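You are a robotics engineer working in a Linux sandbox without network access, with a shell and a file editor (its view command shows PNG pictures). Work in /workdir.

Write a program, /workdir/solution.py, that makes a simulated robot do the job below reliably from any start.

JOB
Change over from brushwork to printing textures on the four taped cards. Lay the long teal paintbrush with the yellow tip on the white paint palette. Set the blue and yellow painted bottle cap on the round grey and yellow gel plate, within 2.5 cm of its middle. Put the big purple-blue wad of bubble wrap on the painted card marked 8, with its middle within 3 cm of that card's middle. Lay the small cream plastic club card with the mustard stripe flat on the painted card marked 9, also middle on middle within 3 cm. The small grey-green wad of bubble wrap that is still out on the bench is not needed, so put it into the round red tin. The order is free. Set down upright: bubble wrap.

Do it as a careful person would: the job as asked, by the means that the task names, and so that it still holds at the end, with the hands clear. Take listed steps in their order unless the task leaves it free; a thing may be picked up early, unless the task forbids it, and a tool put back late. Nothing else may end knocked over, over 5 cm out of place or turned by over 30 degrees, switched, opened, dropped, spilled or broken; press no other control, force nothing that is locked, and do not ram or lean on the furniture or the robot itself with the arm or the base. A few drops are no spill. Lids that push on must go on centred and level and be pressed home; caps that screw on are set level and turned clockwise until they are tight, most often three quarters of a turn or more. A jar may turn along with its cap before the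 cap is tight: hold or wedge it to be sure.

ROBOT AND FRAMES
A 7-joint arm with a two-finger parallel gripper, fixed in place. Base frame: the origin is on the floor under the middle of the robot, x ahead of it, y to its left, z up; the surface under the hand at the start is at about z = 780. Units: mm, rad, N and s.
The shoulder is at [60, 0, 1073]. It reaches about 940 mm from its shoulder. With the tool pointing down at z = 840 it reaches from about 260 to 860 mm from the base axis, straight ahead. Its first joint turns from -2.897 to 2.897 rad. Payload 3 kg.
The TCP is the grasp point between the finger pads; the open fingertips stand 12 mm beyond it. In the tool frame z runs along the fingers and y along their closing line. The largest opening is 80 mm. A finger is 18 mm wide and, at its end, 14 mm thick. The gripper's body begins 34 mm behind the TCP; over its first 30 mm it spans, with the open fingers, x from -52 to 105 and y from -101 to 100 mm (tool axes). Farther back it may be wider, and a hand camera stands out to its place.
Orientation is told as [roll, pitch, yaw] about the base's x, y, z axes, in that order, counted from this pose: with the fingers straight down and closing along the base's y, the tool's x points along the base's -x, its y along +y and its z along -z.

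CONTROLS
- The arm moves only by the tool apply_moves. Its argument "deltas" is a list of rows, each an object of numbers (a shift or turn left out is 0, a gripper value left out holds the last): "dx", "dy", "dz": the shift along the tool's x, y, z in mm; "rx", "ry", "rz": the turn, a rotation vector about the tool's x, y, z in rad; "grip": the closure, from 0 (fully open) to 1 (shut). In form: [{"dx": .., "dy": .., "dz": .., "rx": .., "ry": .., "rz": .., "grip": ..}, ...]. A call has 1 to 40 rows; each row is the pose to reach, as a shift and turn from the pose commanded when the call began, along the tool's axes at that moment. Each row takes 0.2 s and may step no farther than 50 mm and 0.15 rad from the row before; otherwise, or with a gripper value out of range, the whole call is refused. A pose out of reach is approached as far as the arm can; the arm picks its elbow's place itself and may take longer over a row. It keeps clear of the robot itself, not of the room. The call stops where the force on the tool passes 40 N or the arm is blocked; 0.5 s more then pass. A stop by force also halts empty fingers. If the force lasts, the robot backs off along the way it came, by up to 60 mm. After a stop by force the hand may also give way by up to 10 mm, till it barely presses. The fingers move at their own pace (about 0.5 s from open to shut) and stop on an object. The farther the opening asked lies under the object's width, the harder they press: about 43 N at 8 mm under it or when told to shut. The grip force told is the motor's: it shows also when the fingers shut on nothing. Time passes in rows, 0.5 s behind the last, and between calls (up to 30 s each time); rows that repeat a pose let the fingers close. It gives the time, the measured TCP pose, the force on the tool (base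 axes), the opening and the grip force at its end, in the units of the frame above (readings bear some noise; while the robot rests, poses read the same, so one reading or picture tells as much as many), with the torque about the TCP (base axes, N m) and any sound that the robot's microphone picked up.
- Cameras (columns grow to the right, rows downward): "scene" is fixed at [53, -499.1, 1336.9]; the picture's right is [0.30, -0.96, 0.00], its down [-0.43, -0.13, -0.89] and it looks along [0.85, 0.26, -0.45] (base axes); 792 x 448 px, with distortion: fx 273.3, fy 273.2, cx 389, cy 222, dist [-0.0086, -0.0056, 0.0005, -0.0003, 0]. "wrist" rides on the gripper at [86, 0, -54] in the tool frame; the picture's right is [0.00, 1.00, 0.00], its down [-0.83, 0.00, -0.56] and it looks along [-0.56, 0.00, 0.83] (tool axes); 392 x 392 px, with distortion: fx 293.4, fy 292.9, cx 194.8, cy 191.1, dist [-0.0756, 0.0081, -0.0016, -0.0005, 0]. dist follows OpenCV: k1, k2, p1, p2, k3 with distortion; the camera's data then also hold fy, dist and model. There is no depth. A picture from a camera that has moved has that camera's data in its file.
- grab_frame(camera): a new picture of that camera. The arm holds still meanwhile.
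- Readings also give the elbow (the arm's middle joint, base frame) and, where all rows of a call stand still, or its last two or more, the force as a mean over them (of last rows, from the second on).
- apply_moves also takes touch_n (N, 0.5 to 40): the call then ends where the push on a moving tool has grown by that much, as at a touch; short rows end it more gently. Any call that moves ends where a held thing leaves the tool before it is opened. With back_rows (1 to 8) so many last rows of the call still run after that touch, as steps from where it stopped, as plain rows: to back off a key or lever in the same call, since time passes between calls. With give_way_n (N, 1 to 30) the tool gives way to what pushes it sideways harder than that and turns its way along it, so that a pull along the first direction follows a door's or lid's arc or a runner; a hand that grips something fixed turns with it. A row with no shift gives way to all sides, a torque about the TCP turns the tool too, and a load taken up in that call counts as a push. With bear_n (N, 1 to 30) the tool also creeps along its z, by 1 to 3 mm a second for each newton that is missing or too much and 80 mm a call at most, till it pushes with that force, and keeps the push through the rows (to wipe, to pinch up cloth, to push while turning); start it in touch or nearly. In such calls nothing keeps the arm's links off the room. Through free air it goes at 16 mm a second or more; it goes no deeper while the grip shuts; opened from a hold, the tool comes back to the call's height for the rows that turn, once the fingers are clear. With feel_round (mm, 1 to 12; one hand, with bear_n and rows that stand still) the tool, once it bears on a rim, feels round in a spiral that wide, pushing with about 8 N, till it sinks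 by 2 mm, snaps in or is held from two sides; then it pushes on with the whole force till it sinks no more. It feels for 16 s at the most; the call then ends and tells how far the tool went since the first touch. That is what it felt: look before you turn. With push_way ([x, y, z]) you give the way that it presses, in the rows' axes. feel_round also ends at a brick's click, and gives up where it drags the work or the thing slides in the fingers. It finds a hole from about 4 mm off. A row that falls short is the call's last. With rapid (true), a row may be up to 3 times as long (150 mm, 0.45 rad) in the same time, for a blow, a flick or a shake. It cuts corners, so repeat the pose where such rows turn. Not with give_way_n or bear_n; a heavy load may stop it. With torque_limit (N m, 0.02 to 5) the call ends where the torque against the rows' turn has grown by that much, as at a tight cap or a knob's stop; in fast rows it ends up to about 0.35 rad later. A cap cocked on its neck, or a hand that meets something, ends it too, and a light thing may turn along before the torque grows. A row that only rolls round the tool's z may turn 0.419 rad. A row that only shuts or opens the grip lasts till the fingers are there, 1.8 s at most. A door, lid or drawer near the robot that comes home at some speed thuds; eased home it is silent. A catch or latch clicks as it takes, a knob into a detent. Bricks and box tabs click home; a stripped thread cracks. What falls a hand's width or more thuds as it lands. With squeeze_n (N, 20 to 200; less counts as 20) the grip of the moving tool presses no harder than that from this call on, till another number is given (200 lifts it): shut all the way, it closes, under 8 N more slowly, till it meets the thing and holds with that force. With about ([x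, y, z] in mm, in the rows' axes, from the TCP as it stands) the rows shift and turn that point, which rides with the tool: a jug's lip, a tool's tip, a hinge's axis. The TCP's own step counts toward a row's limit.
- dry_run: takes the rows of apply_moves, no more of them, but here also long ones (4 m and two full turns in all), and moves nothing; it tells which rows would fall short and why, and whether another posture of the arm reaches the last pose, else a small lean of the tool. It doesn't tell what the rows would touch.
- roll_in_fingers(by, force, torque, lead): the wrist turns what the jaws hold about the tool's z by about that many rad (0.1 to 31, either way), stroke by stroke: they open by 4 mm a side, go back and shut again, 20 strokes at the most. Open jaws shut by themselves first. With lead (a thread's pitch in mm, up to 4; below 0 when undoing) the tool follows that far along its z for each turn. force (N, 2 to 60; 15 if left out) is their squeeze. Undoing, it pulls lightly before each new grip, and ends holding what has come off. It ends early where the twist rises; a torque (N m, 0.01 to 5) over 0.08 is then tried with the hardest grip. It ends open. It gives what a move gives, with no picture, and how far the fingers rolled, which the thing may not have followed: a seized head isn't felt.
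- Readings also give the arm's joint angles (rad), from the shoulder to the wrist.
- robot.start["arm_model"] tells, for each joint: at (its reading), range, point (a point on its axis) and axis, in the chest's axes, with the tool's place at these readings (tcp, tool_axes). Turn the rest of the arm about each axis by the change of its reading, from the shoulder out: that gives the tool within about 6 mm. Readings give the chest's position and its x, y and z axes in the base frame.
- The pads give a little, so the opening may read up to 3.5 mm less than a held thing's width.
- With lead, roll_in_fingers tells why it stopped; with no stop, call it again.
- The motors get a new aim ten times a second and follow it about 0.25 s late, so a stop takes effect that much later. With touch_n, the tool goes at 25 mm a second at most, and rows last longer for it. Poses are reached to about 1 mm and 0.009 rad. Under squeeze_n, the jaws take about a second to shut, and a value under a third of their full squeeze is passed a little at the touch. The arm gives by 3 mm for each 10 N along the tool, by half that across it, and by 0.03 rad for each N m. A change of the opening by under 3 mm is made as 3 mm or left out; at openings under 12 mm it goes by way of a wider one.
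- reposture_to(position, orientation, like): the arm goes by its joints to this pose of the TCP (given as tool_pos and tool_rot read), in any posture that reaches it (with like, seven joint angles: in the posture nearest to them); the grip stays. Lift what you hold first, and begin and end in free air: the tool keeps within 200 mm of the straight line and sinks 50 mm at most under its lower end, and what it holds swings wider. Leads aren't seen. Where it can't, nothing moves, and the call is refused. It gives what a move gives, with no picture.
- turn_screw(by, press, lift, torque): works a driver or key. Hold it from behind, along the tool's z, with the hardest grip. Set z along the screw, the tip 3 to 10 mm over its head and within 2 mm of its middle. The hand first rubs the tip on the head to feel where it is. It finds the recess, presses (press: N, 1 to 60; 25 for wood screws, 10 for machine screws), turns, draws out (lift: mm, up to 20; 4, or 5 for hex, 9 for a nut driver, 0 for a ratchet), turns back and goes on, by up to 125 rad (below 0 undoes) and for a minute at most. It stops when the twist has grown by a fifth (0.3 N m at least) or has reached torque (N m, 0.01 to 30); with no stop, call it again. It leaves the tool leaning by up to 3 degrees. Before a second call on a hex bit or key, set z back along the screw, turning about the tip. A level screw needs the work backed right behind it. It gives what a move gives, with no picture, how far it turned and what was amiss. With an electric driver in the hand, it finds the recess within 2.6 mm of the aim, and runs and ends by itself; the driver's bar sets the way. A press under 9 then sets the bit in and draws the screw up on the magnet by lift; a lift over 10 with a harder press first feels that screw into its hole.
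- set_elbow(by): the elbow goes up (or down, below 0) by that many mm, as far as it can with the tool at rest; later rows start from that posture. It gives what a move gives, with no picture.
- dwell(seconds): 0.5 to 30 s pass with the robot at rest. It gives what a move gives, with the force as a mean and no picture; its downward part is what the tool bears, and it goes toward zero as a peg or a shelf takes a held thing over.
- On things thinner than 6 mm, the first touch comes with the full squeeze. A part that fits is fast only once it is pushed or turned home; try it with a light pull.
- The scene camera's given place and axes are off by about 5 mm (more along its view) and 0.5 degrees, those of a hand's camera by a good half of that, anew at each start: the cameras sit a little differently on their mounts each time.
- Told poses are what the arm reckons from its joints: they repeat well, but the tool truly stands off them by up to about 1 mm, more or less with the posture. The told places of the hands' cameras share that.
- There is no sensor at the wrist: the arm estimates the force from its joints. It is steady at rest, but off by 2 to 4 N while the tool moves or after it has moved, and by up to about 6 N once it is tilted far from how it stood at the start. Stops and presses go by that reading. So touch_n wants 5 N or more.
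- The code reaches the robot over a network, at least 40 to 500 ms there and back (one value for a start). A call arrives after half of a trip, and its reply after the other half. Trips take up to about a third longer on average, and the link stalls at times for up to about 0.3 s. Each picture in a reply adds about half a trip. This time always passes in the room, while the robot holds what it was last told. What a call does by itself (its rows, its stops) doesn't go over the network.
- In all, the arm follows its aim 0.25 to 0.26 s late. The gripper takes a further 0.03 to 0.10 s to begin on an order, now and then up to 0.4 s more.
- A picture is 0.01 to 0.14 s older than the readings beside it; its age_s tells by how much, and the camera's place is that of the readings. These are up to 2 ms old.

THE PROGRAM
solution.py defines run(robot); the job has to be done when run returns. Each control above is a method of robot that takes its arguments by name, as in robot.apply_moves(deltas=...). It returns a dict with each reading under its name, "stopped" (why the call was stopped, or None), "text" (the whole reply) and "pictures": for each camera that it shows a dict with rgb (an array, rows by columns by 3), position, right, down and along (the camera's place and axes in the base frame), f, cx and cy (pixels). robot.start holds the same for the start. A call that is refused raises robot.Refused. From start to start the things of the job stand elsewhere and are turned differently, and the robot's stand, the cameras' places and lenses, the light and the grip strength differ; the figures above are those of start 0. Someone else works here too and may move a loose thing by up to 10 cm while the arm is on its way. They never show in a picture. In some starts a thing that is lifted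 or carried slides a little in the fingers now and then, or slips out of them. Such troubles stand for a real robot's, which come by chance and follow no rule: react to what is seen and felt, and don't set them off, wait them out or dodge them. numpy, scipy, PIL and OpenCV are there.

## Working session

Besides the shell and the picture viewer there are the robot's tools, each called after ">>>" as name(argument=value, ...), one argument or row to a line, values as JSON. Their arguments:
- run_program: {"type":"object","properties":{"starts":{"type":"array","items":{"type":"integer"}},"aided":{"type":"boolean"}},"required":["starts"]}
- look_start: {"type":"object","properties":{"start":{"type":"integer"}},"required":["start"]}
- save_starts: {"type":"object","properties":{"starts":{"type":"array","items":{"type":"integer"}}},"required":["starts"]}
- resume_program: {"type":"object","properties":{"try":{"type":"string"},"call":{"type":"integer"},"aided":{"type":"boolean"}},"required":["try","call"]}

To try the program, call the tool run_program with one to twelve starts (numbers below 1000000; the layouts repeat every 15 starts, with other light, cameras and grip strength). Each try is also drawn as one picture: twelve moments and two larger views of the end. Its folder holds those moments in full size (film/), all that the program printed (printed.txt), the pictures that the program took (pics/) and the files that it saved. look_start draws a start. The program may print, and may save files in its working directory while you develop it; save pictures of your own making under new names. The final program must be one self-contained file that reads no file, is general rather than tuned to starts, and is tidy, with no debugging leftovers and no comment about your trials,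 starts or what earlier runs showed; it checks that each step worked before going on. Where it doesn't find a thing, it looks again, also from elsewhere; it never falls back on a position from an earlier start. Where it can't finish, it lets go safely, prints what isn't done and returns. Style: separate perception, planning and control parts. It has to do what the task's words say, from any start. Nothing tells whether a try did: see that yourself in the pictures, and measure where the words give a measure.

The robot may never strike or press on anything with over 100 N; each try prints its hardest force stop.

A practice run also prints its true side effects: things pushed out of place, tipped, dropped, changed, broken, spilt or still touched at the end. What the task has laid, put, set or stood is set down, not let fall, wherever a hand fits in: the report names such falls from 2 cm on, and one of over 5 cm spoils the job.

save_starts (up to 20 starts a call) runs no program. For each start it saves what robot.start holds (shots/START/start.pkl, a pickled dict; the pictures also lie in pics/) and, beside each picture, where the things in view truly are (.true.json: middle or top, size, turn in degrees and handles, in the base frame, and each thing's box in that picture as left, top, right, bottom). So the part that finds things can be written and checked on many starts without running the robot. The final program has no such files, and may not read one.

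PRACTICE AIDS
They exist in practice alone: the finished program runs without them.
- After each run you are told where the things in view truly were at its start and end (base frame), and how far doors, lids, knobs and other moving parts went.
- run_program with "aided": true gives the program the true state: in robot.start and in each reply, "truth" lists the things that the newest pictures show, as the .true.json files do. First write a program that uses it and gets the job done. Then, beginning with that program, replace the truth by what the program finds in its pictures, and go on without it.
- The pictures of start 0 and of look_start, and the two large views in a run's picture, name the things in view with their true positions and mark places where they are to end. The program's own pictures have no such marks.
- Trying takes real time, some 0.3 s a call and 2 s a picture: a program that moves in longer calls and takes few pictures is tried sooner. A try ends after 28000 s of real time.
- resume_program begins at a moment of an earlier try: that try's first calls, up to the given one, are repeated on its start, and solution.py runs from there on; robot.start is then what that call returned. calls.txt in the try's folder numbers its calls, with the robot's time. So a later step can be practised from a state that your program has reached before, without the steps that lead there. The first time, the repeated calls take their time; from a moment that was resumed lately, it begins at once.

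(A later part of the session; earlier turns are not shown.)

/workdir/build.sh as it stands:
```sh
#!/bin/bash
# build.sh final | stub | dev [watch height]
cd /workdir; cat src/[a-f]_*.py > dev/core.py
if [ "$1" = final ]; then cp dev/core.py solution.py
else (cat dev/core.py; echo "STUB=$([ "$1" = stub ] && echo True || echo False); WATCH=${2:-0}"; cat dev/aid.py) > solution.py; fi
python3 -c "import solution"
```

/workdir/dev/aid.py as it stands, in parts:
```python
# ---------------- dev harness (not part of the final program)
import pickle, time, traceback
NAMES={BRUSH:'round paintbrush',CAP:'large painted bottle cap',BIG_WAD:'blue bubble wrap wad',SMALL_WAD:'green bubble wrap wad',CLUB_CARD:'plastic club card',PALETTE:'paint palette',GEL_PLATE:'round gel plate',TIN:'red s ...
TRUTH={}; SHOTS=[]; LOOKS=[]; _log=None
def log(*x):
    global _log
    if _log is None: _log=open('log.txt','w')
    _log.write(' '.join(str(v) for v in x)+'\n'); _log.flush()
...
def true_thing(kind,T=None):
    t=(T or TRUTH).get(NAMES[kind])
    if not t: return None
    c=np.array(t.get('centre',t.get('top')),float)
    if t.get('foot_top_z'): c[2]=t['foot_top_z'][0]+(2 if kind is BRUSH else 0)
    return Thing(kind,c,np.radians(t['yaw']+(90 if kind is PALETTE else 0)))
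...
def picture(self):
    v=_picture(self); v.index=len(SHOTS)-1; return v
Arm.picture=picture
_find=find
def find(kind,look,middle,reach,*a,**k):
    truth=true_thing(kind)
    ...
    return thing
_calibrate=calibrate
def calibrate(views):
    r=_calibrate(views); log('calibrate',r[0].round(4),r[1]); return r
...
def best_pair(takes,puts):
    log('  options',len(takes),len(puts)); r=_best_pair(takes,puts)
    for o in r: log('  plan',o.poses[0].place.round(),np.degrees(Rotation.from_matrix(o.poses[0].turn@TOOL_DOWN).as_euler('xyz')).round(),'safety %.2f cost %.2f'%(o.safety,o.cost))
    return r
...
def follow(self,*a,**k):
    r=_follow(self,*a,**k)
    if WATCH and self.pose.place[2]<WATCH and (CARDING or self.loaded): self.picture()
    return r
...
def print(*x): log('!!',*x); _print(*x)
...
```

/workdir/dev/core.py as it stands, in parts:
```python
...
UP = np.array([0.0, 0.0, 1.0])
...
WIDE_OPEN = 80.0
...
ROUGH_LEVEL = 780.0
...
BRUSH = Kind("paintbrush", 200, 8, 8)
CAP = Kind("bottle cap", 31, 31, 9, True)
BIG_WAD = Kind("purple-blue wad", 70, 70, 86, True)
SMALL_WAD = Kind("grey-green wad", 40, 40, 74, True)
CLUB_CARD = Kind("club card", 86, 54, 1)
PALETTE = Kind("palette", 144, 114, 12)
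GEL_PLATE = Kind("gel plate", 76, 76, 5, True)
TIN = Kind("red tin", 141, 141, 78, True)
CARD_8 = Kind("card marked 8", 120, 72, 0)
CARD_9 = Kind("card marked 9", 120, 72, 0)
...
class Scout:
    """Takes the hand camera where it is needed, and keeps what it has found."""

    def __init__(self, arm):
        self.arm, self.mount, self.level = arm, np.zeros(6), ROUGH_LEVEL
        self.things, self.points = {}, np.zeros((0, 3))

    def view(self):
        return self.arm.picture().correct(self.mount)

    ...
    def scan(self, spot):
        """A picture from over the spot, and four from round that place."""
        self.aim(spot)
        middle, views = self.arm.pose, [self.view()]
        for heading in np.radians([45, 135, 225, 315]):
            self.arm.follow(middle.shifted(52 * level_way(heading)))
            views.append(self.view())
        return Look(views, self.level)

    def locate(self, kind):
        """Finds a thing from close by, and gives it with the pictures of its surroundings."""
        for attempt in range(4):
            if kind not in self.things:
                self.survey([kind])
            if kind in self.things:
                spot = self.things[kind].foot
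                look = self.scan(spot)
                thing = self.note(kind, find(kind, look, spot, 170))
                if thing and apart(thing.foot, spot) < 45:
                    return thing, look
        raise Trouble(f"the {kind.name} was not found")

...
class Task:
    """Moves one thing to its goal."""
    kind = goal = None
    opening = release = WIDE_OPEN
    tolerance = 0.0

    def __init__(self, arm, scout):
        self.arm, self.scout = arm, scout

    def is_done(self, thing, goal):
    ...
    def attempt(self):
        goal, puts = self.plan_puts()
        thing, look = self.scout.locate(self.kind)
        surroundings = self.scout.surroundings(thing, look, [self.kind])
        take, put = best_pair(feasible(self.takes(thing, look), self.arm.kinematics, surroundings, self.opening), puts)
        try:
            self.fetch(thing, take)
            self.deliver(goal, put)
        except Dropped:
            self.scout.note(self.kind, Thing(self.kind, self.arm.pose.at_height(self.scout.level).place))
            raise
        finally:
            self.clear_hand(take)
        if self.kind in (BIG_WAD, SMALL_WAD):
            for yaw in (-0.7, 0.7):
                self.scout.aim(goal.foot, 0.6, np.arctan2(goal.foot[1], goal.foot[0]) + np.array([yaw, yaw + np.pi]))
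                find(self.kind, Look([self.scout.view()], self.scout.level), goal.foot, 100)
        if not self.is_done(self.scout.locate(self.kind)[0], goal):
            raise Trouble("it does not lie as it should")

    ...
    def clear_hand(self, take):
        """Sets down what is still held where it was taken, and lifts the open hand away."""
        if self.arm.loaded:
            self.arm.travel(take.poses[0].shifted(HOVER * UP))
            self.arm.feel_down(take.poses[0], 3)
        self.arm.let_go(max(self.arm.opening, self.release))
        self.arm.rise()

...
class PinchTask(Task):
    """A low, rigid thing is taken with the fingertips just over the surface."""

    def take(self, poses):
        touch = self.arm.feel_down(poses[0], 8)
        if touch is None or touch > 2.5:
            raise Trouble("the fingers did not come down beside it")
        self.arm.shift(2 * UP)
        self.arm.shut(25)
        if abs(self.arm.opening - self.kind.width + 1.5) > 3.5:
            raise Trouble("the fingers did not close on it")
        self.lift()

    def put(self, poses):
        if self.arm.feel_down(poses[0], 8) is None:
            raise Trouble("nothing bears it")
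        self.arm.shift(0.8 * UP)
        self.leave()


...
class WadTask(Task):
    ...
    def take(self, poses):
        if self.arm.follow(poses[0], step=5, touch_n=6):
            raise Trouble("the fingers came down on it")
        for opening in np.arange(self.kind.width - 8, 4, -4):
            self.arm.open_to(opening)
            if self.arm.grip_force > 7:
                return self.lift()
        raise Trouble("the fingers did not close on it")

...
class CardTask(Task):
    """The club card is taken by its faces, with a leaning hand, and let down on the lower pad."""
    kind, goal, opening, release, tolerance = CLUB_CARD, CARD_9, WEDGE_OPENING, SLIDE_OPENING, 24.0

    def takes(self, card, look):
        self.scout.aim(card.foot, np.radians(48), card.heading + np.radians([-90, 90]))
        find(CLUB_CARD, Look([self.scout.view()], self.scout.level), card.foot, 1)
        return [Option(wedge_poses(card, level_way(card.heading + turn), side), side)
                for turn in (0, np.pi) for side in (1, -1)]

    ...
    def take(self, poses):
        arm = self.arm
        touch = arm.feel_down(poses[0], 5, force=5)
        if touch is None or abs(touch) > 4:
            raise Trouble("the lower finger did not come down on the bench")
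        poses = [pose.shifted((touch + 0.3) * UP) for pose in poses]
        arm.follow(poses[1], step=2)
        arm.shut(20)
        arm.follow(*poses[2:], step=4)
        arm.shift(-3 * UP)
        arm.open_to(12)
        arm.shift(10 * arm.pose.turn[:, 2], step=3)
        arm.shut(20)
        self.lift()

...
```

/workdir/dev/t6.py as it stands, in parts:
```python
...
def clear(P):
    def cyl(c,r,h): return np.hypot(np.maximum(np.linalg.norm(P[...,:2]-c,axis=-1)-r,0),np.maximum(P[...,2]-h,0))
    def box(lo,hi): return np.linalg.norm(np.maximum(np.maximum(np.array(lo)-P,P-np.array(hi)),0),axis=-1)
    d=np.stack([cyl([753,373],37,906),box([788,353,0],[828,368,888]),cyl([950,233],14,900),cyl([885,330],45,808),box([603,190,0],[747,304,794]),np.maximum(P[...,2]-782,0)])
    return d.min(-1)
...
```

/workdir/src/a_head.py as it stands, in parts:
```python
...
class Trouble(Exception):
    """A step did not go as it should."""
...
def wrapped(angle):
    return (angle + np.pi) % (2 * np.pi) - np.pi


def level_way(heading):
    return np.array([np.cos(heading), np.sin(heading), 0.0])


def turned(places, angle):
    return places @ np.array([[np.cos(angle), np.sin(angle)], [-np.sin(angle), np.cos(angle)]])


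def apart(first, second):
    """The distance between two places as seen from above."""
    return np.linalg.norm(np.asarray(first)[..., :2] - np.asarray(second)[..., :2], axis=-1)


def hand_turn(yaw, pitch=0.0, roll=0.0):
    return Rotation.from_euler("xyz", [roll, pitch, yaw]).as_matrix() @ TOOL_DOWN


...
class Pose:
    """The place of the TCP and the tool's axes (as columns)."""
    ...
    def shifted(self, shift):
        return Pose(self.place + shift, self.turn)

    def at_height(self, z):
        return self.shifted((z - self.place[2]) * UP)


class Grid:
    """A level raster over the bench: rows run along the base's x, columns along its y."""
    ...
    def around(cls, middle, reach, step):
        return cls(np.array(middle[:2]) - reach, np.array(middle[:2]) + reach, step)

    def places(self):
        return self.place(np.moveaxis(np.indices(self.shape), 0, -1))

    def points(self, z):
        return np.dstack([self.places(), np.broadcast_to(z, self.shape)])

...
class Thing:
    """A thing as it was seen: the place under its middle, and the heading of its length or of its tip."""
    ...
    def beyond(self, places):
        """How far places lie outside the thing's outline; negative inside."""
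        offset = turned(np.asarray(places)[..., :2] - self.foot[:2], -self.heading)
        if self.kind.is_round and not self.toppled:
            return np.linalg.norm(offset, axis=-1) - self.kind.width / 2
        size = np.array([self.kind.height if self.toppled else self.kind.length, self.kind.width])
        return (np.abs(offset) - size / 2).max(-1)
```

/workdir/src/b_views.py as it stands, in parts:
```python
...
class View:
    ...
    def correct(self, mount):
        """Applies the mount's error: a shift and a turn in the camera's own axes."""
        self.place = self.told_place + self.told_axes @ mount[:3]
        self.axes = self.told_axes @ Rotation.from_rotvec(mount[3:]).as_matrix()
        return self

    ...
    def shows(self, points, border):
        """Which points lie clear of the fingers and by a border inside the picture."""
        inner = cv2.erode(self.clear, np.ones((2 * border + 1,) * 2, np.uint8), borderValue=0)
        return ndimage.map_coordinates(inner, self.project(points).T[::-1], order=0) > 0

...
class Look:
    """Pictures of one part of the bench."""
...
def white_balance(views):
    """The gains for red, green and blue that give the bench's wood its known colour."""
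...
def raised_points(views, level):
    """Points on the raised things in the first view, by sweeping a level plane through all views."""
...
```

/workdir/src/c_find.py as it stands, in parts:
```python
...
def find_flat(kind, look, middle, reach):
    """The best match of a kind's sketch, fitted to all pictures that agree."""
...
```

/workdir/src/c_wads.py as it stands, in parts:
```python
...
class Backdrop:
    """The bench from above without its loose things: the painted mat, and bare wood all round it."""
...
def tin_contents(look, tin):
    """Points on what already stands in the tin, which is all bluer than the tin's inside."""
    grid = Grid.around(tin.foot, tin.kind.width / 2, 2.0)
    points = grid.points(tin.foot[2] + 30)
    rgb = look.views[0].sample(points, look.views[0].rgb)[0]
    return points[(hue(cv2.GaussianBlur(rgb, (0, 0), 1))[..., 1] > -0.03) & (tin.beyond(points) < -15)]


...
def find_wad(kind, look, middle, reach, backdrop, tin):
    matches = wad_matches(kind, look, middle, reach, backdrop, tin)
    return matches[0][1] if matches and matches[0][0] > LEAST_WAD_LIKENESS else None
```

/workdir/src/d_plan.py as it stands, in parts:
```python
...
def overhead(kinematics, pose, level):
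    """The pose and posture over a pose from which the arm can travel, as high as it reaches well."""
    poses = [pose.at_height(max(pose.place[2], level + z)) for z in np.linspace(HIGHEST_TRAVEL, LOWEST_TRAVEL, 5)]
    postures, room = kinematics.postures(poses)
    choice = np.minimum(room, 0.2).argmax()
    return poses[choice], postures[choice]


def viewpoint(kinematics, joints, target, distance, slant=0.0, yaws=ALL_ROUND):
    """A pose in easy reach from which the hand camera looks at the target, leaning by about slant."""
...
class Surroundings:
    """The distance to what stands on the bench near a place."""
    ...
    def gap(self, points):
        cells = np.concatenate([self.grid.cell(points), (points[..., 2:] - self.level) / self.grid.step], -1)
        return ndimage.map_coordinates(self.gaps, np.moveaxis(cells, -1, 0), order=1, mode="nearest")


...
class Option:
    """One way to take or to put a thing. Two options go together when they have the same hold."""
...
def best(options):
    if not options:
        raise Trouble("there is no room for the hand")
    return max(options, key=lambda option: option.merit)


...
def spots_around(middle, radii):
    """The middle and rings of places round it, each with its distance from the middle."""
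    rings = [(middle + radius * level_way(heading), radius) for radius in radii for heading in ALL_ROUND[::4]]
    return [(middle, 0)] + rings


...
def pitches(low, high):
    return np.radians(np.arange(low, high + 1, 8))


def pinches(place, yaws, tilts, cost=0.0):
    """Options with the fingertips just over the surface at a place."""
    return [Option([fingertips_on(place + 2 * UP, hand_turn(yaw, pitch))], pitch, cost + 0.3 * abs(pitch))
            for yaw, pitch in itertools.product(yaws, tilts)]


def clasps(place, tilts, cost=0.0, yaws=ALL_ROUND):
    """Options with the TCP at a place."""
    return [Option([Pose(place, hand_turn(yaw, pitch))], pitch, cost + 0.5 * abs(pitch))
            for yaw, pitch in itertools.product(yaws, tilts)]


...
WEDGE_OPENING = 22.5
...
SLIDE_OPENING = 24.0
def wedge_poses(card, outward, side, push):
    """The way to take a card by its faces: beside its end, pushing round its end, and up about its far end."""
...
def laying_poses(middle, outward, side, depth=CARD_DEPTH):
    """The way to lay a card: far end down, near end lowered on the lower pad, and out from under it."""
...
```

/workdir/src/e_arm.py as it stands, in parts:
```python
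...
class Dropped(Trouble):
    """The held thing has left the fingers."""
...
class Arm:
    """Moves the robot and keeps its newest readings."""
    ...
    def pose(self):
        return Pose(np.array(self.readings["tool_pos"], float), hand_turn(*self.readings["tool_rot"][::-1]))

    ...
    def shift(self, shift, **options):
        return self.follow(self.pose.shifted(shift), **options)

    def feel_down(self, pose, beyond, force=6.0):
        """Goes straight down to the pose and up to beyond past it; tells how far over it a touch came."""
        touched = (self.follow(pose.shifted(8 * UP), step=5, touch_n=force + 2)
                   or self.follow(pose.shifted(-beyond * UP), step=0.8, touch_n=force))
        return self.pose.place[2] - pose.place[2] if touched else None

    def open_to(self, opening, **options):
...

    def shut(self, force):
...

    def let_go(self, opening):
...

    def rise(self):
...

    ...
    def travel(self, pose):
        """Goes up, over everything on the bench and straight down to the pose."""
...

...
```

```bash
cd /workdir && cat > src/f_job.py <<'E'


# ======================================================================== the job

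SURVEY_SPOTS = np.array([(330, -220), (330, 40), (330, 300), (330, 550), (545, 480), (545, 250), (545, 20),
                         (545, -210), (760, -130), (760, 110), (760, 350)])
SLANTED_SPOTS = np.array([(740, 250), (740, 0)])
LOOK_DISTANCE = 400.0
HOVER = 85.0
ROUNDS, ATTEMPTS = 3, 3


class Scout:
    """Takes the hand camera where it is needed, and keeps what it has found."""

    def __init__(self, arm):
        self.arm, self.level = arm, ROUGH_LEVEL
        self.mount, self.gains, self.backdrop = np.zeros(6), np.ones(3, np.float32), None
        self.things, self.points, self.doubted = {}, np.zeros((0, 3)), []
        self.surveys = 0

    def view(self):
        view = self.arm.picture().correct(self.mount)
        view.gains = self.gains
        return view

    def aim(self, spot, slant=0.0, yaws=ALL_ROUND):
        target = np.array([spot[0], spot[1], self.level])
        self.arm.travel(viewpoint(self.arm.kinematics, self.arm.joints, target, LOOK_DISTANCE, slant, yaws))

    def find(self, kind, look, middle, reach):
        if kind in WADS:
            return find_wad(kind, look, middle, reach, self.backdrop, self.things.get(TIN))
        return find_flat(kind, look, middle, reach)

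    def note(self, kind, thing):
        self.things.pop(kind, None)
        if thing:
            self.things[kind] = thing
        return thing

    def survey(self, kinds):
        """Looks over the whole bench, each time from other places, and notes where the things are."""
        offset = 70 * level_way(2.4 * self.surveys)[:2] * (self.surveys > 0)
        self.surveys += 1
        views = []
        for spots, slant in ((SURVEY_SPOTS, 0.0), (SLANTED_SPOTS, 0.6)):
            for spot in spots:
                self.aim(spot + offset, slant)
                views.append(self.view())
        if self.backdrop is None:
            self.learn(views)
        for kind in sorted(kinds, key=lambda kind: kind in WADS):
            self.note(kind, self.find(kind, Look(views, self.level), BENCH_MIDDLE + 5 * UP, BENCH_REACH))

    def learn(self, views):
        """Takes the camera's mount and colours, and the bench's level and looks, from the first survey."""
        self.mount, self.level = calibrate(views)
        self.arm.level, self.gains = self.level, white_balance(views)
        for view in views:
            view.gains = self.gains
        self.backdrop = Backdrop(Look(views, self.level))

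    def scan(self, spot, slant=0.0):
        """A picture from over the spot, and four from round that place."""
        self.aim(spot, slant)
        middle, views = self.arm.pose, [self.view()]
        for heading in np.radians([45, 135, 225, 315]):
            self.arm.follow(middle.shifted(52 * level_way(heading)))
            views.append(self.view())
        return Look(views, self.level)

    def locate(self, kind):
        """Finds a thing from close by, and gives it with the pictures of its surroundings."""
        for slant in (0.0, 0.0, 0.3, 0.0):
            if kind not in self.things:
                self.survey([kind])
            if kind in self.things:
                spot = self.things[kind].foot
                look = self.scan(spot, slant)
                thing = self.note(kind, self.find(kind, look, spot, 170))
                if thing and apart(thing.foot, spot) < 45:
                    return thing, look
        raise Trouble(f"the {kind.name} was not found")

    def sees(self, thing):
        """Whether a new picture from where the hand is shows the thing as it stood."""
        fresh = self.find(thing.kind, Look([self.view()], self.level), thing.foot, 60)
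        return fresh is not None and apart(fresh.foot, thing.foot) < 8 and fresh.toppled == thing.toppled

    def confirm(self, thing):
        """Raises if a thing seems to have been moved, unless that doubt has proved groundless before."""
        groundless = any(old.kind is thing.kind and apart(old.foot, thing.foot) < 4 for old in self.doubted)
        if not self.sees(thing) and not groundless:
            self.doubted.append(thing)
            raise Trouble(f"the {thing.kind.name} is no longer seen where it stood")

    def surroundings(self, place, look, ignored, clutter=np.zeros((0, 3))):
        """What stands round a place, from the pictures and from what is known."""
        kept = ~look.views[0].shows(self.points, 45) & (self.points[:, 2] > self.level + 30)
        self.points = np.vstack([self.points[kept], raised_points(look.views, self.level)])
        for thing in self.things.values():
            if thing.kind is not TIN:
                on_it = (thing.beyond(self.points) < 12) & (self.points[:, 2] < thing.top[2] + 14)
                self.points = self.points[~on_it]
        known = [thing for thing in self.things.values() if thing.kind not in ignored]
        return Surroundings(Grid.around(place, 240, 3.0), self.level, np.vstack([self.points, clutter]), known)


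class Task:
    """Moves one thing to its goal."""
    kind = goal_kind = None
    opening = release = WIDE_OPEN
    tolerance = 0.0
    goal_is_loose = True

    def __init__(self, arm, scout):
        self.arm, self.scout = arm, scout
        self.missed, self.has_fallen = [], False
        self.trouble = "it was not begun"

    def work(self):
        """Tries till the thing is seen in its place, or the attempts are used up."""
        for _ in range(ATTEMPTS):
            try:
                self.attempt()
                self.trouble = None
                return
            except Trouble as trouble:
                self.trouble = str(trouble)
                print(f"{self.kind.name}: {trouble}")

    def recheck(self):
        """Looks whether a finished step still holds."""
        thing, goal = self.scout.things[self.kind], self.scout.things[self.goal_kind]
        try:
            self.scout.aim(thing.foot)
            if not self.scout.sees(thing) and not self.is_done(self.scout.locate(self.kind)[0], goal):
                raise Trouble("it is no longer in its place")
        except Trouble as trouble:
            self.trouble = str(trouble)

    def is_done(self, thing, goal):
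        return apart(thing.foot, goal.foot) < self.tolerance and not self.has_fallen

    def attempt(self):
        goal, look = self.scout.locate(self.goal_kind)
        puts = self.feasible(*self.puts(goal, look), self.release)
        thing, look = self.ready(goal)
        if self.is_done(thing, goal):
            return
        takes = self.feasible(*self.takes(thing, look), self.opening)
        self.carry(thing, takes, puts, goal.top, goal if self.goal_is_loose else None)
        if not self.is_done(self.scout.locate(self.kind)[0], goal):
            raise Trouble("it does not lie as it should")

    def ready(self, goal):
        """Finds the thing and sees to it that it can be taken."""
        return self.scout.locate(self.kind)

    def feasible(self, options, surroundings, opening):
        return feasible(options, self.arm.kinematics, surroundings, opening)

    def carry(self, thing, takes, puts, place, loose_goal=None):
        """Takes the thing and puts it at a place, rather not by a grip that has missed before."""
        for take in takes:
            take.cost += 0.4 * sum(abs(closing @ take.poses[0].turn[:, 1]) > 0.9 for closing in self.missed)
        take, put = best_pair(takes, puts)
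        try:
            self.fetch(thing, take)
            self.arm.travel(overhead(self.arm.kinematics, put.poses[0], self.scout.level)[0])
            if loose_goal:
                self.scout.confirm(loose_goal)
            self.arm.follow(put.poses[0].shifted(HOVER / 2 * UP), step=25)
            self.put(put.poses)
            self.scout.note(self.kind, Thing(self.kind, place))
            self.has_fallen = False
        except Dropped:
            self.scout.note(self.kind, Thing(self.kind, self.arm.pose.at_height(self.scout.level).place))
            self.has_fallen = True
            raise
        finally:
            self.clear_hand(take)

    def fetch(self, thing, take):
        self.arm.travel(take.poses[0].shifted(HOVER * UP))
        self.scout.confirm(thing)
        self.arm.open_to(self.opening)
        self.missed.append(take.poses[0].turn[:, 1])
        self.take(take.poses)
        self.missed.clear()

    def clear_hand(self, take):
        """Sets down what is still held where it was taken, and lifts the open hand away."""
        if self.arm.loaded:
            with contextlib.suppress(Trouble):
                self.arm.travel(take.poses[0].shifted(HOVER * UP))
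            with contextlib.suppress(Trouble):
                self.arm.feel_down(self.arm.pose.at_height(take.poses[0].place[2]), 3)
        self.arm.let_go(max(self.arm.opening, self.release))
        self.arm.rise()
        self.arm.open_to(WIDE_OPEN)

    def lift(self):
        self.arm.loaded = True
        self.arm.shift(60 * UP, step=12)

    def leave(self):
        self.arm.let_go(self.release)
        self.arm.shift(70 * UP, step=14)


class PinchTask(Task):
    """A low, rigid thing is taken with the fingertips just over the surface."""

    def takes(self, thing, look):
        clutter = self.scout.backdrop.clutter(look, thing)
        return self.grips(thing), self.scout.surroundings(thing.foot, look, [self.kind], clutter)

    def puts(self, goal, look):
        return self.rests(goal), self.scout.surroundings(goal.foot, look, [self.kind, self.goal_kind])

    def take(self, poses):
        touch = self.arm.feel_down(poses[0], 8)
        if touch is not None and touch > 3:
            raise Trouble("the fingers did not come down beside it")
        self.arm.shift(2 * UP)
        self.arm.shut(25)
        if abs(self.arm.opening - self.kind.width + 1.5) > 3.5:
            self.arm.open_to(self.opening)
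            raise Trouble("the fingers did not close on it")
        self.lift()

    def put(self, poses):
        if self.arm.feel_down(poses[0], 8) is None:
            raise Trouble("nothing bears it")
        self.arm.shift(0.8 * UP)
        self.leave()


class BrushTask(PinchTask):
    kind, goal_kind, opening, release, tolerance = BRUSH, PALETTE, 32.0, 17.0, 35.0

    def grips(self, brush):
        return pinches(brush.foot, brush.heading + np.array([0, np.pi]), pitches(-16, 16))

    def rests(self, palette):
        return [option for askew in (0, 0.2, -0.2) for option in
                pinches(palette.top, palette.heading + askew + np.array([0, np.pi]), pitches(-16, 16), abs(askew))]


class CapTask(PinchTask):
    kind, goal_kind, opening, release, tolerance = CAP, GEL_PLATE, 45.0, 41.0, 21.0

    def grips(self, cap):
        return pinches(cap.foot, ALL_ROUND, pitches(-24, 32))

    def rests(self, plate):
        return [option for spot, off in spots_around(plate.top, [11])
                for option in pinches(spot, ALL_ROUND, pitches(-24, 32), off / 50)]


class WadTask(Task):
    """A soft wad is clasped over its middle with an upright hand, so that it stays upright."""
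    grip_height = lying_grip_height = 0.0

    def is_done(self, wad, goal):
        return super().is_done(wad, goal) and not wad.toppled

    def takes(self, wad, look):
        options = clasps(wad.foot + self.grip_height * UP, pitches(-16, 16))
        return options, self.scout.surroundings(wad.foot, look, [self.kind])

    def ready(self, goal):
        for _ in range(4):
            wad, look = self.scout.locate(self.kind)
            if not wad.toppled or self.is_done(wad, goal):
                return wad, look
            self.stand_up(wad, look, self.standing_place(goal))
        raise Trouble("it does not stand up")

    def stand_up(self, wad, look, place):
        """Stands a toppled wad up at a place; one that the leaning hand can't get at is only turned."""
        here = self.scout.surroundings(wad.foot, look, [self.kind])
        there = self.scout.surroundings(place, self.scout.scan(place), [self.kind])
        takes = self.feasible(self.tip_grips(wad), here, self.opening)
        puts = [Option([Pose(place + self.grip_height * UP, hand_turn(yaw, pitch))], 0, 2 * (pitch + 0.7))
                for yaw in ALL_ROUND for pitch in pitches(-40, -32)]
        if not takes:
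            grips = [grip for heading in ALL_ROUND for grip in self.tip_grips(Thing(self.kind, place, heading))]
            handy = best(self.feasible(grips, there, self.opening)).poses[0].turn[:, 2]
            takes = self.feasible(self.waist_grips(wad), here, self.opening)
            puts = self.waist_grips(Thing(self.kind, place, np.arctan2(-handy[1], -handy[0])))
        self.carry(wad, takes, self.feasible(puts, there, self.release), place)

    def tip_grips(self, wad):
        """The hand leans over a toppled wad's tip, so that it can swing through a right angle."""
        place = (wad.foot + (self.grip_height - self.kind.height / 2) * level_way(wad.heading)
                 + self.lying_grip_height * UP)
        return [Option([Pose(place, hand_turn(wad.heading, pitch))], 0, 2 * (1 - pitch))
                for pitch in np.radians([44, 49, 54])]

    def waist_grips(self, wad):
        place = wad.foot + self.lying_grip_height * UP
        return [Option([Pose(place, hand_turn(wad.heading + turn))], turn) for turn in (0, np.pi)]

    def take(self, poses):
        if self.arm.follow(poses[0], step=5, touch_n=6):
            raise Trouble("the fingers came down on it")
        for _ in range(6):
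            before = self.arm.opening
            self.arm.shut(20)
            if before - self.arm.opening < 1:
                break
        if self.arm.opening < 5:
            self.arm.open_to(self.opening)
            raise Trouble("the fingers did not close on it")
        self.lift()

    def put(self, poses):
        self.arm.feel_down(poses[0], 1.5, force=5)
        self.leave()


class BigWadTask(WadTask):
    kind, goal_kind, goal_is_loose, tolerance = BIG_WAD, CARD_8, False, 24.0
    grip_height, lying_grip_height = 53.0, 25.0

    def puts(self, card, look):
        options = [option for spot, off in spots_around(card.top, [10])
                   for option in clasps(spot + self.grip_height * UP, pitches(-16, 16), off / 40)]
        return options, self.scout.surroundings(card.foot, look, [self.kind, self.goal_kind])

    def standing_place(self, card):
        return card.top


class SmallWadTask(WadTask):
    kind, goal_kind, opening, release, tolerance = SMALL_WAD, TIN, 64.0, 46.0, 62.0
    grip_height, lying_grip_height = 52.0, 18.0
    stood_at = None

    def is_done(self, wad, tin):
        return apart(wad.foot, tin.foot) < self.tolerance

    def takes(self, wad, look):
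        self.stood_at = wad.foot
        return super().takes(wad, look)

    def puts(self, tin, look):
        surroundings = self.scout.surroundings(tin.foot, look, [self.kind], tin_contents(look, tin))
        options = []
        for spot, off in spots_around(tin.foot + 2 * UP, [12, 24]):
            crowding = max(0.0, 36 - surroundings.gap(spot + np.outer([30, 50, 65], UP)).min()) / 20
            options += clasps(spot + (self.grip_height + 2) * UP, pitches(-16, 16), crowding)
        return options, surroundings

    def standing_place(self, tin):
        return self.scout.things[self.kind].foot if self.stood_at is None else self.stood_at


class CardTask(Task):
    """The club card is taken by its faces, with a leaning hand, and let down on the lower pad."""
    kind, goal_kind, goal_is_loose, tolerance = CLUB_CARD, CARD_9, False, 24.0
    opening, release = WEDGE_OPENING, SLIDE_OPENING

    def is_done(self, card, goal):
        return super().is_done(card, goal) and card.foot[2] < goal.foot[2] + 6

    def takes(self, card, look):
        """The end that overhangs its support least is best; the other must first be pushed in."""
        self.scout.aim(card.foot, np.radians(48), card.heading + np.radians([-90, 90]))
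        support = find_support(card, self.scout.view(), self.scout.level)
        options = []
        for end, side in itertools.product((1, -1), repeat=2):
            push = float(np.clip(-end * support * 1.7, 0, 22))
            options.append(Option(wedge_poses(card, end * level_way(card.heading), side, push), side, push / 30))
        return options, self.scout.surroundings(card.foot, look, [self.kind])

    def puts(self, card, look):
        options = [Option(laying_poses(card.top, level_way(card.heading + turn), side), side, 0.6 * abs(np.sin(turn)))
                   for turn in ALL_ROUND for side in (1, -1)]
        return options, self.scout.surroundings(card.foot, look, [self.kind, self.goal_kind])

    def take(self, poses):
        arm = self.arm
        touch = arm.feel_down(poses[0], 6, force=5)
        if touch is None or abs(touch) > 5:
            raise Trouble("the lower finger did not come down on the bench")
        poses = [pose.shifted((touch + 0.3) * UP) for pose in poses]
        arm.follow(poses[1], step=2)
        arm.shut(20)
        arm.follow(*poses[2:], step=4)
        arm.shift(-3 * UP)
        arm.open_to(12)
        arm.shift(10 * arm.pose.turn[:, 2], step=3)
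        arm.shut(20)
        self.lift()

    def put(self, poses):
        arm = self.arm
        if arm.feel_down(poses[0], 10, force=5) is None:
            arm.loaded = False
            raise Dropped("there was no card in the fingers")
        arm.shift(0.5 * UP)
        arm.let_go(self.release)
        arm.follow(*poses[1:], step=4)
        arm.shift(60 * UP, step=15)


def run(robot):
    arm = Arm(robot)
    scout = Scout(arm)
    tasks = [task(arm, scout) for task in (SmallWadTask, BrushTask, BigWadTask, CapTask, CardTask)]
    with contextlib.suppress(Trouble):
        scout.survey([kind for task in tasks for kind in (task.kind, task.goal_kind)])
    for _ in range(ROUNDS):
        for task in tasks:
            if task.trouble:
                task.work()
        for task in tasks:
            if not task.trouble:
                task.recheck()
        if not any(task.trouble for task in tasks):
            print("All five things were seen in their places.")
            return
    for task in tasks:
        if task.trouble:
            print(f"Not done: the {task.kind.name} to the {task.goal_kind.name}, since {task.trouble}.")
E
python3 - <<'E'
s=open('/workdir/dev/aid.py').read()
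old=s[s.index("_find=find\n"):s.index("_calibrate=calibrate")]
new='''_find=Scout.find; MERITS=[]
def _wrap(f):
    def g(*a,**k):
        r=f(*a,**k); MERITS[:]=r; return r
    return g
flat_matches=_wrap(flat_matches); wad_matches=_wrap(wad_matches)
def find(self,kind,look,middle,reach):
    truth=true_thing(kind); t0=time.process_time()
    thing=_find(self,kind,look,middle,reach)
    at=lambda m:m[1].foot if isinstance(m[1],Thing) else m[1]
    top=MERITS[0][0] if MERITS else 0; riv=max([m[0] for m in MERITS if apart(at(m),at(MERITS[0]))>30],default=0)
    LOOKS.append(dict(kind=kind.name,views=[v.index for v in look.views],middle=np.array(middle),reach=reach,thing=thing and (thing.foot,thing.heading,thing.toppled),merit=top,rival=riv))
    log('  find',kind.name,len(look.views),'m%.2f r%.2f'%(top,riv),thing and f'{thing.foot.round(1)} {np.degrees(wrapped(thing.heading)):.0f} {"TOPPLED" if thing.toppled else ""}','' if not truth else f'true {truth.foot} {np.degrees(wrapped(truth.heading)):.0f}', f'err {apart(thing.foot,truth.foot):.1f}' if thing and truth else '','t%.1f'%(time.process_time()-t0))
    return thing
Scout.find=find
_support=find_support
def find_support(*a):
    r=_support(*a); log('  support',r); return r
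'''
s=s.replace(old,new)
s=s.replace("import pickle, time, traceback","import pickle, time, traceback\nnp.set_printoptions(suppress=True)")
open('/workdir/dev/aid.py','w').write(s)
E
./build.sh dev; df -h /workdir | tail -1; du -sh runs
```

```text
/dev/vda        252G  3.3G   78G   5% /
1.9G	runs
```

>>> run_program(
  starts=[30,31],
  aided=true,
)

```text
start 30: the program ran to its end; ended at 751 s after 390 calls; force stops 0; side effects: none; picture: runs/018_start30/film.png
truly, at the start (base frame, mm): round paintbrush middle [682.0, 92.0, 787.0], turned 75.0 degrees; paint palette middle [675.0, 246.0, 788.0], turned -89.0 degrees; large painted bottle cap middle [449.0, 432.0, 784.0], turned -19.0 degrees; round gel plate middle [824.0, 265.0, 784.0], turned -90.0 degrees; blue bubble wrap wad middle [470.0, 161.0, 823.0], turned -89.0 degrees; number 8 card top [825.0, 93.0, 782.0], turned -90.0 degrees; green bubble wrap wad middle [413.0, 322.0, 817.0], turned 20.0 degrees; red scrap tin middle [416.0, -172.0, 819.0], turned -18.0 degrees; plastic club card middle [380.0, 137.0, 797.0], turned -90.0 degrees; number 9 card top [728.0, -62.0, 782.0], turned -90.0 degrees; teal pliers middle [471.0, 67.0, 784.0], turned -105.0 degrees; pliers handle middle [487.0, 82.0, 784.0], turned to 4.4 degrees (shut 0.0, open 40.0); purple stencil middle [470.0, -175.0, 845.0], turned -1.0 degrees; grey bubble wrap wad middle [425.0, -131.0, 821.0], turned -12.0 degrees; bottom tape strip middle [688.0, 13.0, 783.0], turned -90.0 degrees; black marker middle [553.0, 302.0, 788.0], turned -137.0 degrees
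truly, at the end (base frame, mm): round paintbrush middle [675.0, 247.0, 798.0], turned -179.0 degrees; paint palette middle [676.0, 247.0, 788.0], turned -89.0 degrees; large painted bottle cap middle [824.0, 265.0, 791.0], turned 111.0 degrees; round gel plate middle [824.0, 265.0, 784.0], turned -90.0 degrees; blue bubble wrap wad middle [823.0, 105.0, 825.0], turned -91.0 degrees; number 8 card top [825.0, 93.0, 782.0], turned -90.0 degrees; green bubble wrap wad middle [403.0, -191.0, 821.0], turned 114.0 degrees; red scrap tin middle [416.0, -172.0, 819.0], turned -18.0 degrees; plastic club card middle [728.0, -61.0, 783.0], turned 90.0 degrees; number 9 card top [728.0, -62.0, 782.0], turned -90.0 degrees; water mister pump middle [836.0, -209.0, 915.0], slid to -0.0 (shut 0.0, open 6.0); water mister middle [836.0, -209.0, 842.0], turned 110.0 degrees; right tape strip middle [790.0, -134.0, 782.0], turned -90.0 degrees; bottom tape strip middle [688.0, 13.0, 783.0], turned -90.0 degrees; centre tape strip middle [776.0, 12.0, 782.0], turned -90.0 degrees; painted card sheet middle [771.0, 6.0, 782.0], turned -90.0 degrees
truly, parts that move: pliers handle turns from 0 (shut) to 40 (open) degrees: 4.4 at the start, 4.4 to 4.4 on the way, 4.4 at the end; punch button slides from 0 (shut) to 4 (open) mm: -0 at the start, -0 to -0 on the way, -0 at the end; water mister pump slides from 0 (shut) to 6 (open) mm: -0 at the start, -0 to -0 on the way, -0 at the end; date stamp handle slides from 0 (shut) to 12 (open) mm: -0 at the start, -0 to -0 on the way, -0 at the end; brayer roller turns from 0 (shut) to 360 (open) degrees: -0.1 at the start, -0.1 to -0.1 on the way, -0.1 at the end
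paintbrush: the palette is no longer seen where it stood
paintbrush: the paintbrush is no longer seen where it stood
club card: the club card is no longer seen where it stood
All five things were seen in their places.

start 31: the program ran to its end; ended at 637 s after 367 calls; force stops 1, the hardest at 40 N; side effects: none; picture: runs/018_start31/film.png
truly, at the start (base frame, mm): round paintbrush middle [632.0, 92.0, 787.0], turned 75.0 degrees; paint palette middle [625.0, 247.0, 788.0], turned -89.0 degrees; large painted bottle cap middle [242.0, 239.0, 784.0], turned 38.0 degrees; round gel plate middle [774.0, 265.0, 784.0], turned -90.0 degrees; blue bubble wrap wad middle [365.0, 288.0, 823.0], turned 137.0 degrees; number 8 card top [775.0, 93.0, 782.0], turned -90.0 degrees; green bubble wrap wad middle [324.0, 482.0, 817.0], turned -35.0 degrees; red scrap tin middle [387.0, -238.0, 819.0], turned -121.0 degrees; plastic club card middle [330.0, 137.0, 797.0], turned -90.0 degrees; number 9 card top [678.0, -62.0, 782.0], turned -90.0 degrees; teal pliers middle [421.0, 67.0, 784.0], turned -105.0 degrees; pliers handle middle [437.0, 82.0, 784.0], turned to 4.4 degrees (shut 0.0, open 40.0); purple stencil middle [372.0, -290.0, 845.0], turned -105.0 degrees; grey bubble wrap wad middle [425.0, -256.0, 821.0], turned -115.0 degrees; bottom tape strip middle [638.0, 13.0, 783.0], turned -90.0 degrees
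truly, at the end (base frame, mm): round paintbrush middle [623.0, 247.0, 798.0], turned -179.0 degrees; paint palette middle [625.0, 247.0, 788.0], turned -89.0 degrees; large painted bottle cap middle [772.0, 267.0, 791.0], turned 117.0 degrees; round gel plate middle [774.0, 266.0, 784.0], turned -90.0 degrees; blue bubble wrap wad middle [775.0, 92.0, 825.0], turned 137.0 degrees; number 8 card top [775.0, 93.0, 782.0], turned -90.0 degrees; green bubble wrap wad middle [376.0, -218.0, 821.0], turned -96.0 degrees; red scrap tin middle [387.0, -238.0, 819.0], turned -121.0 degrees; plastic club card middle [675.0, -65.0, 783.0], turned 90.0 degrees; number 9 card top [678.0, -62.0, 782.0], turned -90.0 degrees; water mister pump middle [786.0, -209.0, 915.0], slid to -0.0 (shut 0.0, open 6.0); water mister middle [786.0, -209.0, 842.0], turned 110.0 degrees; right tape strip middle [740.0, -134.0, 782.0], turned -90.0 degrees; centre tape strip middle [726.0, 12.0, 782.0], turned -90.0 degrees; bottom tape strip middle [638.0, 13.0, 783.0], turned -90.0 degrees; painted card sheet middle [721.0, 6.0, 782.0], turned -90.0 degrees
truly, parts that move: pliers handle turns from 0 (shut) to 40 (open) degrees: 4.4 at the start, 4.4 to 4.4 on the way, 4.4 at the end; water mister pump slides from 0 (shut) to 6 (open) mm: -0 at the start, -0 to -0 on the way, -0 at the end; punch button slides from 0 (shut) to 4 (open) mm: -0 at the start, -0 to -0 on the way, -0 at the end; front art card turns from 0 (shut) to -138 (open) degrees: 0 at the start, 0 to 0 on the way, 0 at the end; brayer roller turns from 0 (shut) to 360 (open) degrees: -0.1 at the start, -0.1 to -0.1 on the way, -0.1 at the end; date stamp handle slides from 0 (shut) to 12 (open) mm: -0 at the start, -0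 to -0 on the way, -0 at the end
paintbrush: the palette is no longer seen where it stood
club card: the club card is no longer seen where it stood
All five things were seen in their places.
```

```bash
cd /workdir && for d in runs/018*; do grep -E "find|!!|support|calib|end cpu" $d/log.txt | cut -c1-150 | sed 's/  */ /g'; done
```

```text
calibrate [ 0.2292 2.7393 4.0983 0.0014 -0.0019 -0.0031] 780.9226158877623
 find red tin 13 m0.29 r0.00 [ 415.7 -170.2 780.9] 0 true [ 416. -172. 780.] -18 err 1.8 t2.7
 find paintbrush 13 m0.47 r-0.19 [680.7 91.9 780.9] 75 true [682. 92. 782.] 75 err 1.4 t14.1
 find palette 13 m0.47 r0.00 [674.3 247.2 780.9] 1 true [675. 246. 782.] 1 err 1.4 t3.4
 find card marked 8 13 m0.62 r0.14 [824.2 93.2 780.9] -90 true [825. 93. 782.] -90 err 0.8 t3.0
 find bottle cap 13 m0.61 r0.23 [449.1 432.1 780.9] -19 true [449. 432. 780.] -19 err 0.1 t3.6
 find gel plate 13 m0.60 r-0.01 [823.1 265. 780.9] -90 true [824. 265. 782.] -90 err 0.9 t3.1
 find club card 13 m0.41 r0.16 [379.6 137.6 796.3] -91 true [380. 137. 796.] -90 err 0.7 t3.2
 find card marked 9 13 m0.53 r-0.64 [726.8 -61. 780.9] -90 true [728. -62. 782.] -90 err 1.5 t3.2
 find grey-green wad 13 m0.62 r0.17 [412.3 321.4 780.9] 0 true [413. 322. 780.] 20 err 0.9 t3.1
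 find purple-blue wad 13 m0.62 r0.08 [467.5 161.7 780.9] 0 true [470. 161. 780.] -89 err 2.6 t3.1
 find red tin 5 m0.34 r-0.74 [ 416. -170.5 780.9] 0 true [ 416. -172. 780.] -18 err 1.5 t3.5
 find grey-green wad 5 m0.64 r0.24 [412.2 321.4 780.9] 0 true [413. 322. 780.] 20 err 1.0 t3.2
 find grey-green wad 1 m0.54 r0.00 [408.7 322.4 780.9] 0 true [413. 322. 780.] 20 err 4.3 t0.3
 find red tin 1 m0.22 r-0.09 [ 414.9 -171.6 780.9] 0 true [ 416. -172. 780.] -18 err 1.2 t0.6
 find grey-green wad 5 m0.52 r0.07 [ 402. -190.6 780.9] 0 true [ 403. -191. 784.] 114 err 1.1 t3.4
 find palette 5 m0.41 r-0.20 [674.1 246.7 780.9] 1 true [675. 246. 782.] 1 err 1.2 t2.9
 find paintbrush 5 m0.46 r-0.74 [680.7 92. 780.9] 75 true [682. 92. 782.] 75 err 1.3 t6.5
 find paintbrush 1 m0.39 r-0.08 [681.2 91.9 780.9] 75 true [682. 92. 782.] 75 err 0.8 t1.9
 find palette 1 m0.00 r-0.13 None true [675. 246. 782.] 1 t0.6
!! paintbrush: the palette is no longer seen where it stood
 find palette 5 m0.38 r-0.31 [674.6 247.2 780.9] 1 true [675. 247. 782.] 1 err 0.4 t3.4
 find paintbrush 5 m0.47 r-0.41 [681.4 95. 780.9] 75 true [682. 94. 781.] 75 err 1.2 t6.7
 find paintbrush 1 m0.19 r0.00 None true [682. 94. 781.] 75 t1.7
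!! paintbrush: the paintbrush is no longer seen where it stood
 find palette 5 m0.52 r-0.23 [674.3 247.2 780.9] 1 true [675. 247. 782.] 1 err 0.7 t3.1
 find paintbrush 5 m0.44 r-0.46 [681.6 95.1 780.9] 75 true [682. 94. 781.] 75 err 1.2 t5.9
 find paintbrush 1 m0.45 r-0.10 [683.1 100.4 780.9] 75 true [682. 94. 781.] 75 err 6.6 t1.8
 find palette 1 m-0.08 r-0.16 None true [675. 247. 782.] 1 t0.7
 find paintbrush 5 m0.53 r0.35 [673.8 247. 791.1] -179 true [675. 247. 795.] -179 err 1.2 t5.0
 find card marked 8 5 m0.65 r0.15 [823.9 93.4 780.9] -90 true [825. 93. 782.] -90 err 1.2 t2.9
 find purple-blue wad 5 m0.66 r0.08 [468.7 161. 780.9] 0 true [470. 161. 780.] -89 err 1.3 t4.2
 find purple-blue wad 1 m0.59 r0.00 [468.7 161. 780.9] 0 true [470. 161. 780.] -89 err 1.3 t0.6
 find purple-blue wad 5 m0.55 r0.10 [821.8 105.4 780.9] 0 true [823. 105. 782.] -91 err 1.3 t2.7
 find gel plate 5 m0.60 r-0.08 [823.3 264.8 780.9] -90 true [824. 265. 782.] -90 err 0.7 t2.3
 find bottle cap 5 m0.58 r0.04 [449.1 432. 780.9] -17 true [449. 432. 780.] -19 err 0.2 t1.6
 find bottle cap 1 m0.47 r-14.35 [448.1 432.6 780.9] -15 true [449. 432. 780.] -19 err 1.1 t0.2
 find gel plate 1 m0.56 r-0.84 [823.4 264.8 780.9] -90 true [824. 265. 782.] -90 err 0.7 t0.5
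 find bottle cap 5 m0.61 r0.18 [823.5 265.6 780.9] 112 true [824. 265. 787.] 111 err 0.8 t1.7
 find card marked 9 5 m0.56 r0.08 [726.8 -60.8 780.9] -90 true [728. -62. 782.] -90 err 1.7 t3.1
 find club card 5 m0.46 r-0.88 [379.8 137.3 798. ] -90 true [380. 137. 796.] -90 err 0.3 t2.3
 support -14.0
 find club card 1 m0.11 r-0.42 None true [380. 137. 796.] -90 t0.3
!! club card: the club card is no longer seen where it stood
 find card marked 9 5 m0.56 r0.08 [726.8 -61. 780.9] -90 true [728. -62. 782.] -90 err 1.6 t3.1
 find club card 5 m0.48 r-0.83 [379.6 137.1 796.4] -90 true [380. 137. 796.] -90 err 0.4 t1.9
 support -12.0
 find club card 1 m0.08 r-0.42 None true [380. 137. 796.] -90 t0.3
 find club card 5 m0.38 r-3.97 [727.2 -60.3 782.2] 90 true [728. -61. 782.] 90 err 1.0 t2.0
 find grey-green wad 1 m0.50 r0.07 [ 402.3 -190.5 780.9] 0 true [ 403. -191. 784.] 114 err 0.9 t0.4
 find paintbrush 1 m0.49 r0.38 [674.1 247.2 791.1] -179 true [675. 247. 795.] -179 err 0.9 t2.3
 find purple-blue wad 1 m0.55 r0.00 [821.8 105.2 780.9] 0 true [823. 105. 782.] -91 err 1.3 t0.2
 find bottle cap 1 m0.45 r-1.20 [823.6 265.3 780.9] 111 true [824. 265. 787.] 111 err 0.5 t0.3
 find club card 1 m0.51 r-0.01 [727.2 -60.8 782.2] 90 true [728. -61. 782.] 90 err 0.9 t0.5
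!! All five things were seen in their places.
end cpu 212
calibrate [ 1.7635 0.8747 3.1687 0.0049 0.0021 -0.0028] 781.0950598605184
 find red tin 13 m0.33 r0.00 [ 385.1 -237. 781.1] 0 true [ 387. -238. 780.] -121 err 2.1 t2.1
 find paintbrush 13 m0.49 r-0.25 [630.5 91.3 781.1] 75 true [632. 92. 782.] 75 err 1.6 t14.3
 find palette 13 m0.48 r0.00 [624. 247.2 781.1] 1 true [625. 247. 782.] 1 err 1.1 t3.2
 find card marked 8 13 m0.61 r0.14 [773.8 93.1 781.1] -90 true [775. 93. 782.] -90 err 1.2 t2.8
 find bottle cap 13 m0.53 r0.23 [241.5 239.7 781.1] 37 true [242. 239. 780.] 38 err 0.9 t3.6
 find gel plate 13 m0.59 r-0.08 [772.9 264.6 781.1] -90 true [774. 265. 782.] -90 err 1.1 t2.8
 find club card 13 m0.33 r0.15 [328.2 137.5 794.6] -88 true [330. 137. 796.] -90 err 1.9 t2.9
 find card marked 9 13 m0.58 r-0.64 [676.3 -61.5 781.1] -90 true [678. -62. 782.] -90 err 1.8 t3.6
 find grey-green wad 13 m0.63 r0.18 [323. 481.4 781.1] 0 true [324. 482. 780.] -35 err 1.2 t3.0
 find purple-blue wad 13 m0.64 r0.15 [365.7 289.4 781.1] 0 true [365. 288. 780.] 137 err 1.6 t3.2
 find red tin 5 m0.34 r-4.82 [ 387.1 -237.1 781.1] 0 true [ 387. -238. 780.] -121 err 0.9 t3.5
 find grey-green wad 5 m0.65 r0.06 [322.8 482.1 781.1] 0 true [324. 482. 780.] -35 err 1.3 t4.0
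 find grey-green wad 1 m0.57 r0.00 [317. 482.2 781.1] 0 true [324. 482. 780.] -35 err 7.0 t0.4
 find red tin 1 m0.25 r-0.09 [ 385.4 -235.8 781.1] 0 true [ 387. -238. 780.] -121 err 2.7 t0.9
 find grey-green wad 5 m0.51 r0.06 [ 374.4 -216.6 781.1] 0 true [ 376. -218. 784.] -96 err 2.1 t3.9
 find palette 5 m0.53 r-0.18 [624.2 246.9 781.1] 1 true [625. 247. 782.] 1 err 0.8 t3.5
 find paintbrush 5 m0.46 r-0.33 [630.7 91.9 781.1] 75 true [632. 92. 782.] 75 err 1.3 t5.9
 find paintbrush 1 m0.40 r-0.08 [631. 90.9 781.1] 75 true [632. 92. 782.] 75 err 1.5 t1.7
 find palette 1 m0.00 r-0.17 None true [625. 247. 782.] 1 t0.7
!! paintbrush: the palette is no longer seen where it stood
 find palette 5 m0.38 r-0.23 [624.9 246. 781.1] 1 true [625. 247. 782.] 1 err 1.0 t3.0
 find paintbrush 5 m0.47 r-0.33 [629.2 91.2 781.1] 75 true [630. 92. 783.] 76 err 1.1 t7.2
 find paintbrush 1 m0.41 r-0.25 [628.9 90.3 781.1] 75 true [630. 92. 783.] 76 err 2.0 t2.0
 find palette 1 m-0.12 r-0.17 None true [625. 247. 782.] 1 t0.6
 find paintbrush 5 m0.55 r0.40 [622.8 246.9 791.5] -179 true [623. 247. 795.] -179 err 0.2 t6.5
 find card marked 8 5 m0.63 r0.15 [774.6 92.4 781.1] -90 true [775. 93. 782.] -90 err 0.7 t2.5
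 find purple-blue wad 5 m0.65 r0.20 [365.2 289.5 781.1] 0 true [365. 288. 780.] 137 err 1.5 t3.9
 find purple-blue wad 1 m0.47 r0.00 [364.1 289.5 781.1] 0 true [365. 288. 780.] 137 err 1.7 t0.5
 find purple-blue wad 5 m0.60 r0.07 [773.5 92.7 781.1] 0 true [775. 92. 782.] 137 err 1.7 t2.2
 find gel plate 5 m0.57 r-0.06 [773.1 264.5 781.1] -90 true [774. 265. 782.] -90 err 1.1 t2.3
 find bottle cap 5 m0.56 r-1.75 [241.2 239.4 781.1] 39 true [242. 239. 780.] 38 err 0.9 t1.4
 find bottle cap 1 m0.37 r-1.55 [240.3 238.3 781.1] 41 true [242. 239. 780.] 38 err 1.8 t0.3
 find gel plate 1 m0.12 r-0.21 [774.2 264.3 781.1] -91 true [774. 265. 782.] -90 err 0.7 t0.5
 find bottle cap 5 m0.61 r0.17 [771.8 266.4 781.1] 117 true [772. 267. 787.] 117 err 0.6 t1.4
 find card marked 9 5 m0.59 r-1.12 [676.5 -61.9 781.1] -90 true [678. -62. 782.] -90 err 1.5 t2.7
 find club card 5 m0.47 r-0.29 [328.9 137. 797.3] -90 true [330. 137. 796.] -90 err 1.1 t2.0
 support -12.0
 find club card 1 m0.09 r-0.30 None true [330. 137. 796.] -90 t0.4
!! club card: the club card is no longer seen where it stood
 find card marked 9 5 m0.58 r-1.08 [676.9 -62.1 781.1] -90 true [678. -62. 782.] -90 err 1.1 t2.6
 find club card 5 m0.49 r-0.67 [329.4 137.1 795.6] -90 true [330. 137. 796.] -90 err 0.6 t2.1
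 support -12.0
 find club card 1 m0.10 r-0.30 None true [330. 137. 796.] -90 t0.4
 find club card 5 m0.45 r-4.00 [673.9 -65.7 781.8] 89 true [675. -65. 782.] 90 err 1.3 t1.7
 find grey-green wad 1 m0.47 r0.05 [ 374.2 -216.8 781.1] 0 true [ 376. -218. 784.] -96 err 2.2 t0.4
 find paintbrush 1 m0.54 r0.38 [622.2 246.9 791.5] -179 true [623. 247. 795.] -179 err 0.8 t1.9
 find purple-blue wad 1 m0.62 r0.00 [773.8 93.3 781.1] 0 true [775. 92. 782.] 137 err 1.7 t0.3
 find bottle cap 1 m0.58 r-1.33 [771.6 266.7 781.1] 118 true [772. 267. 787.] 117 err 0.5 t0.3
 find club card 1 m0.53 r-0.05 [673.8 -65.3 781.8] 90 true [675. -65. 782.] 90 err 1.2 t0.5
!! All five things were seen in their places.
end cpu 191
```

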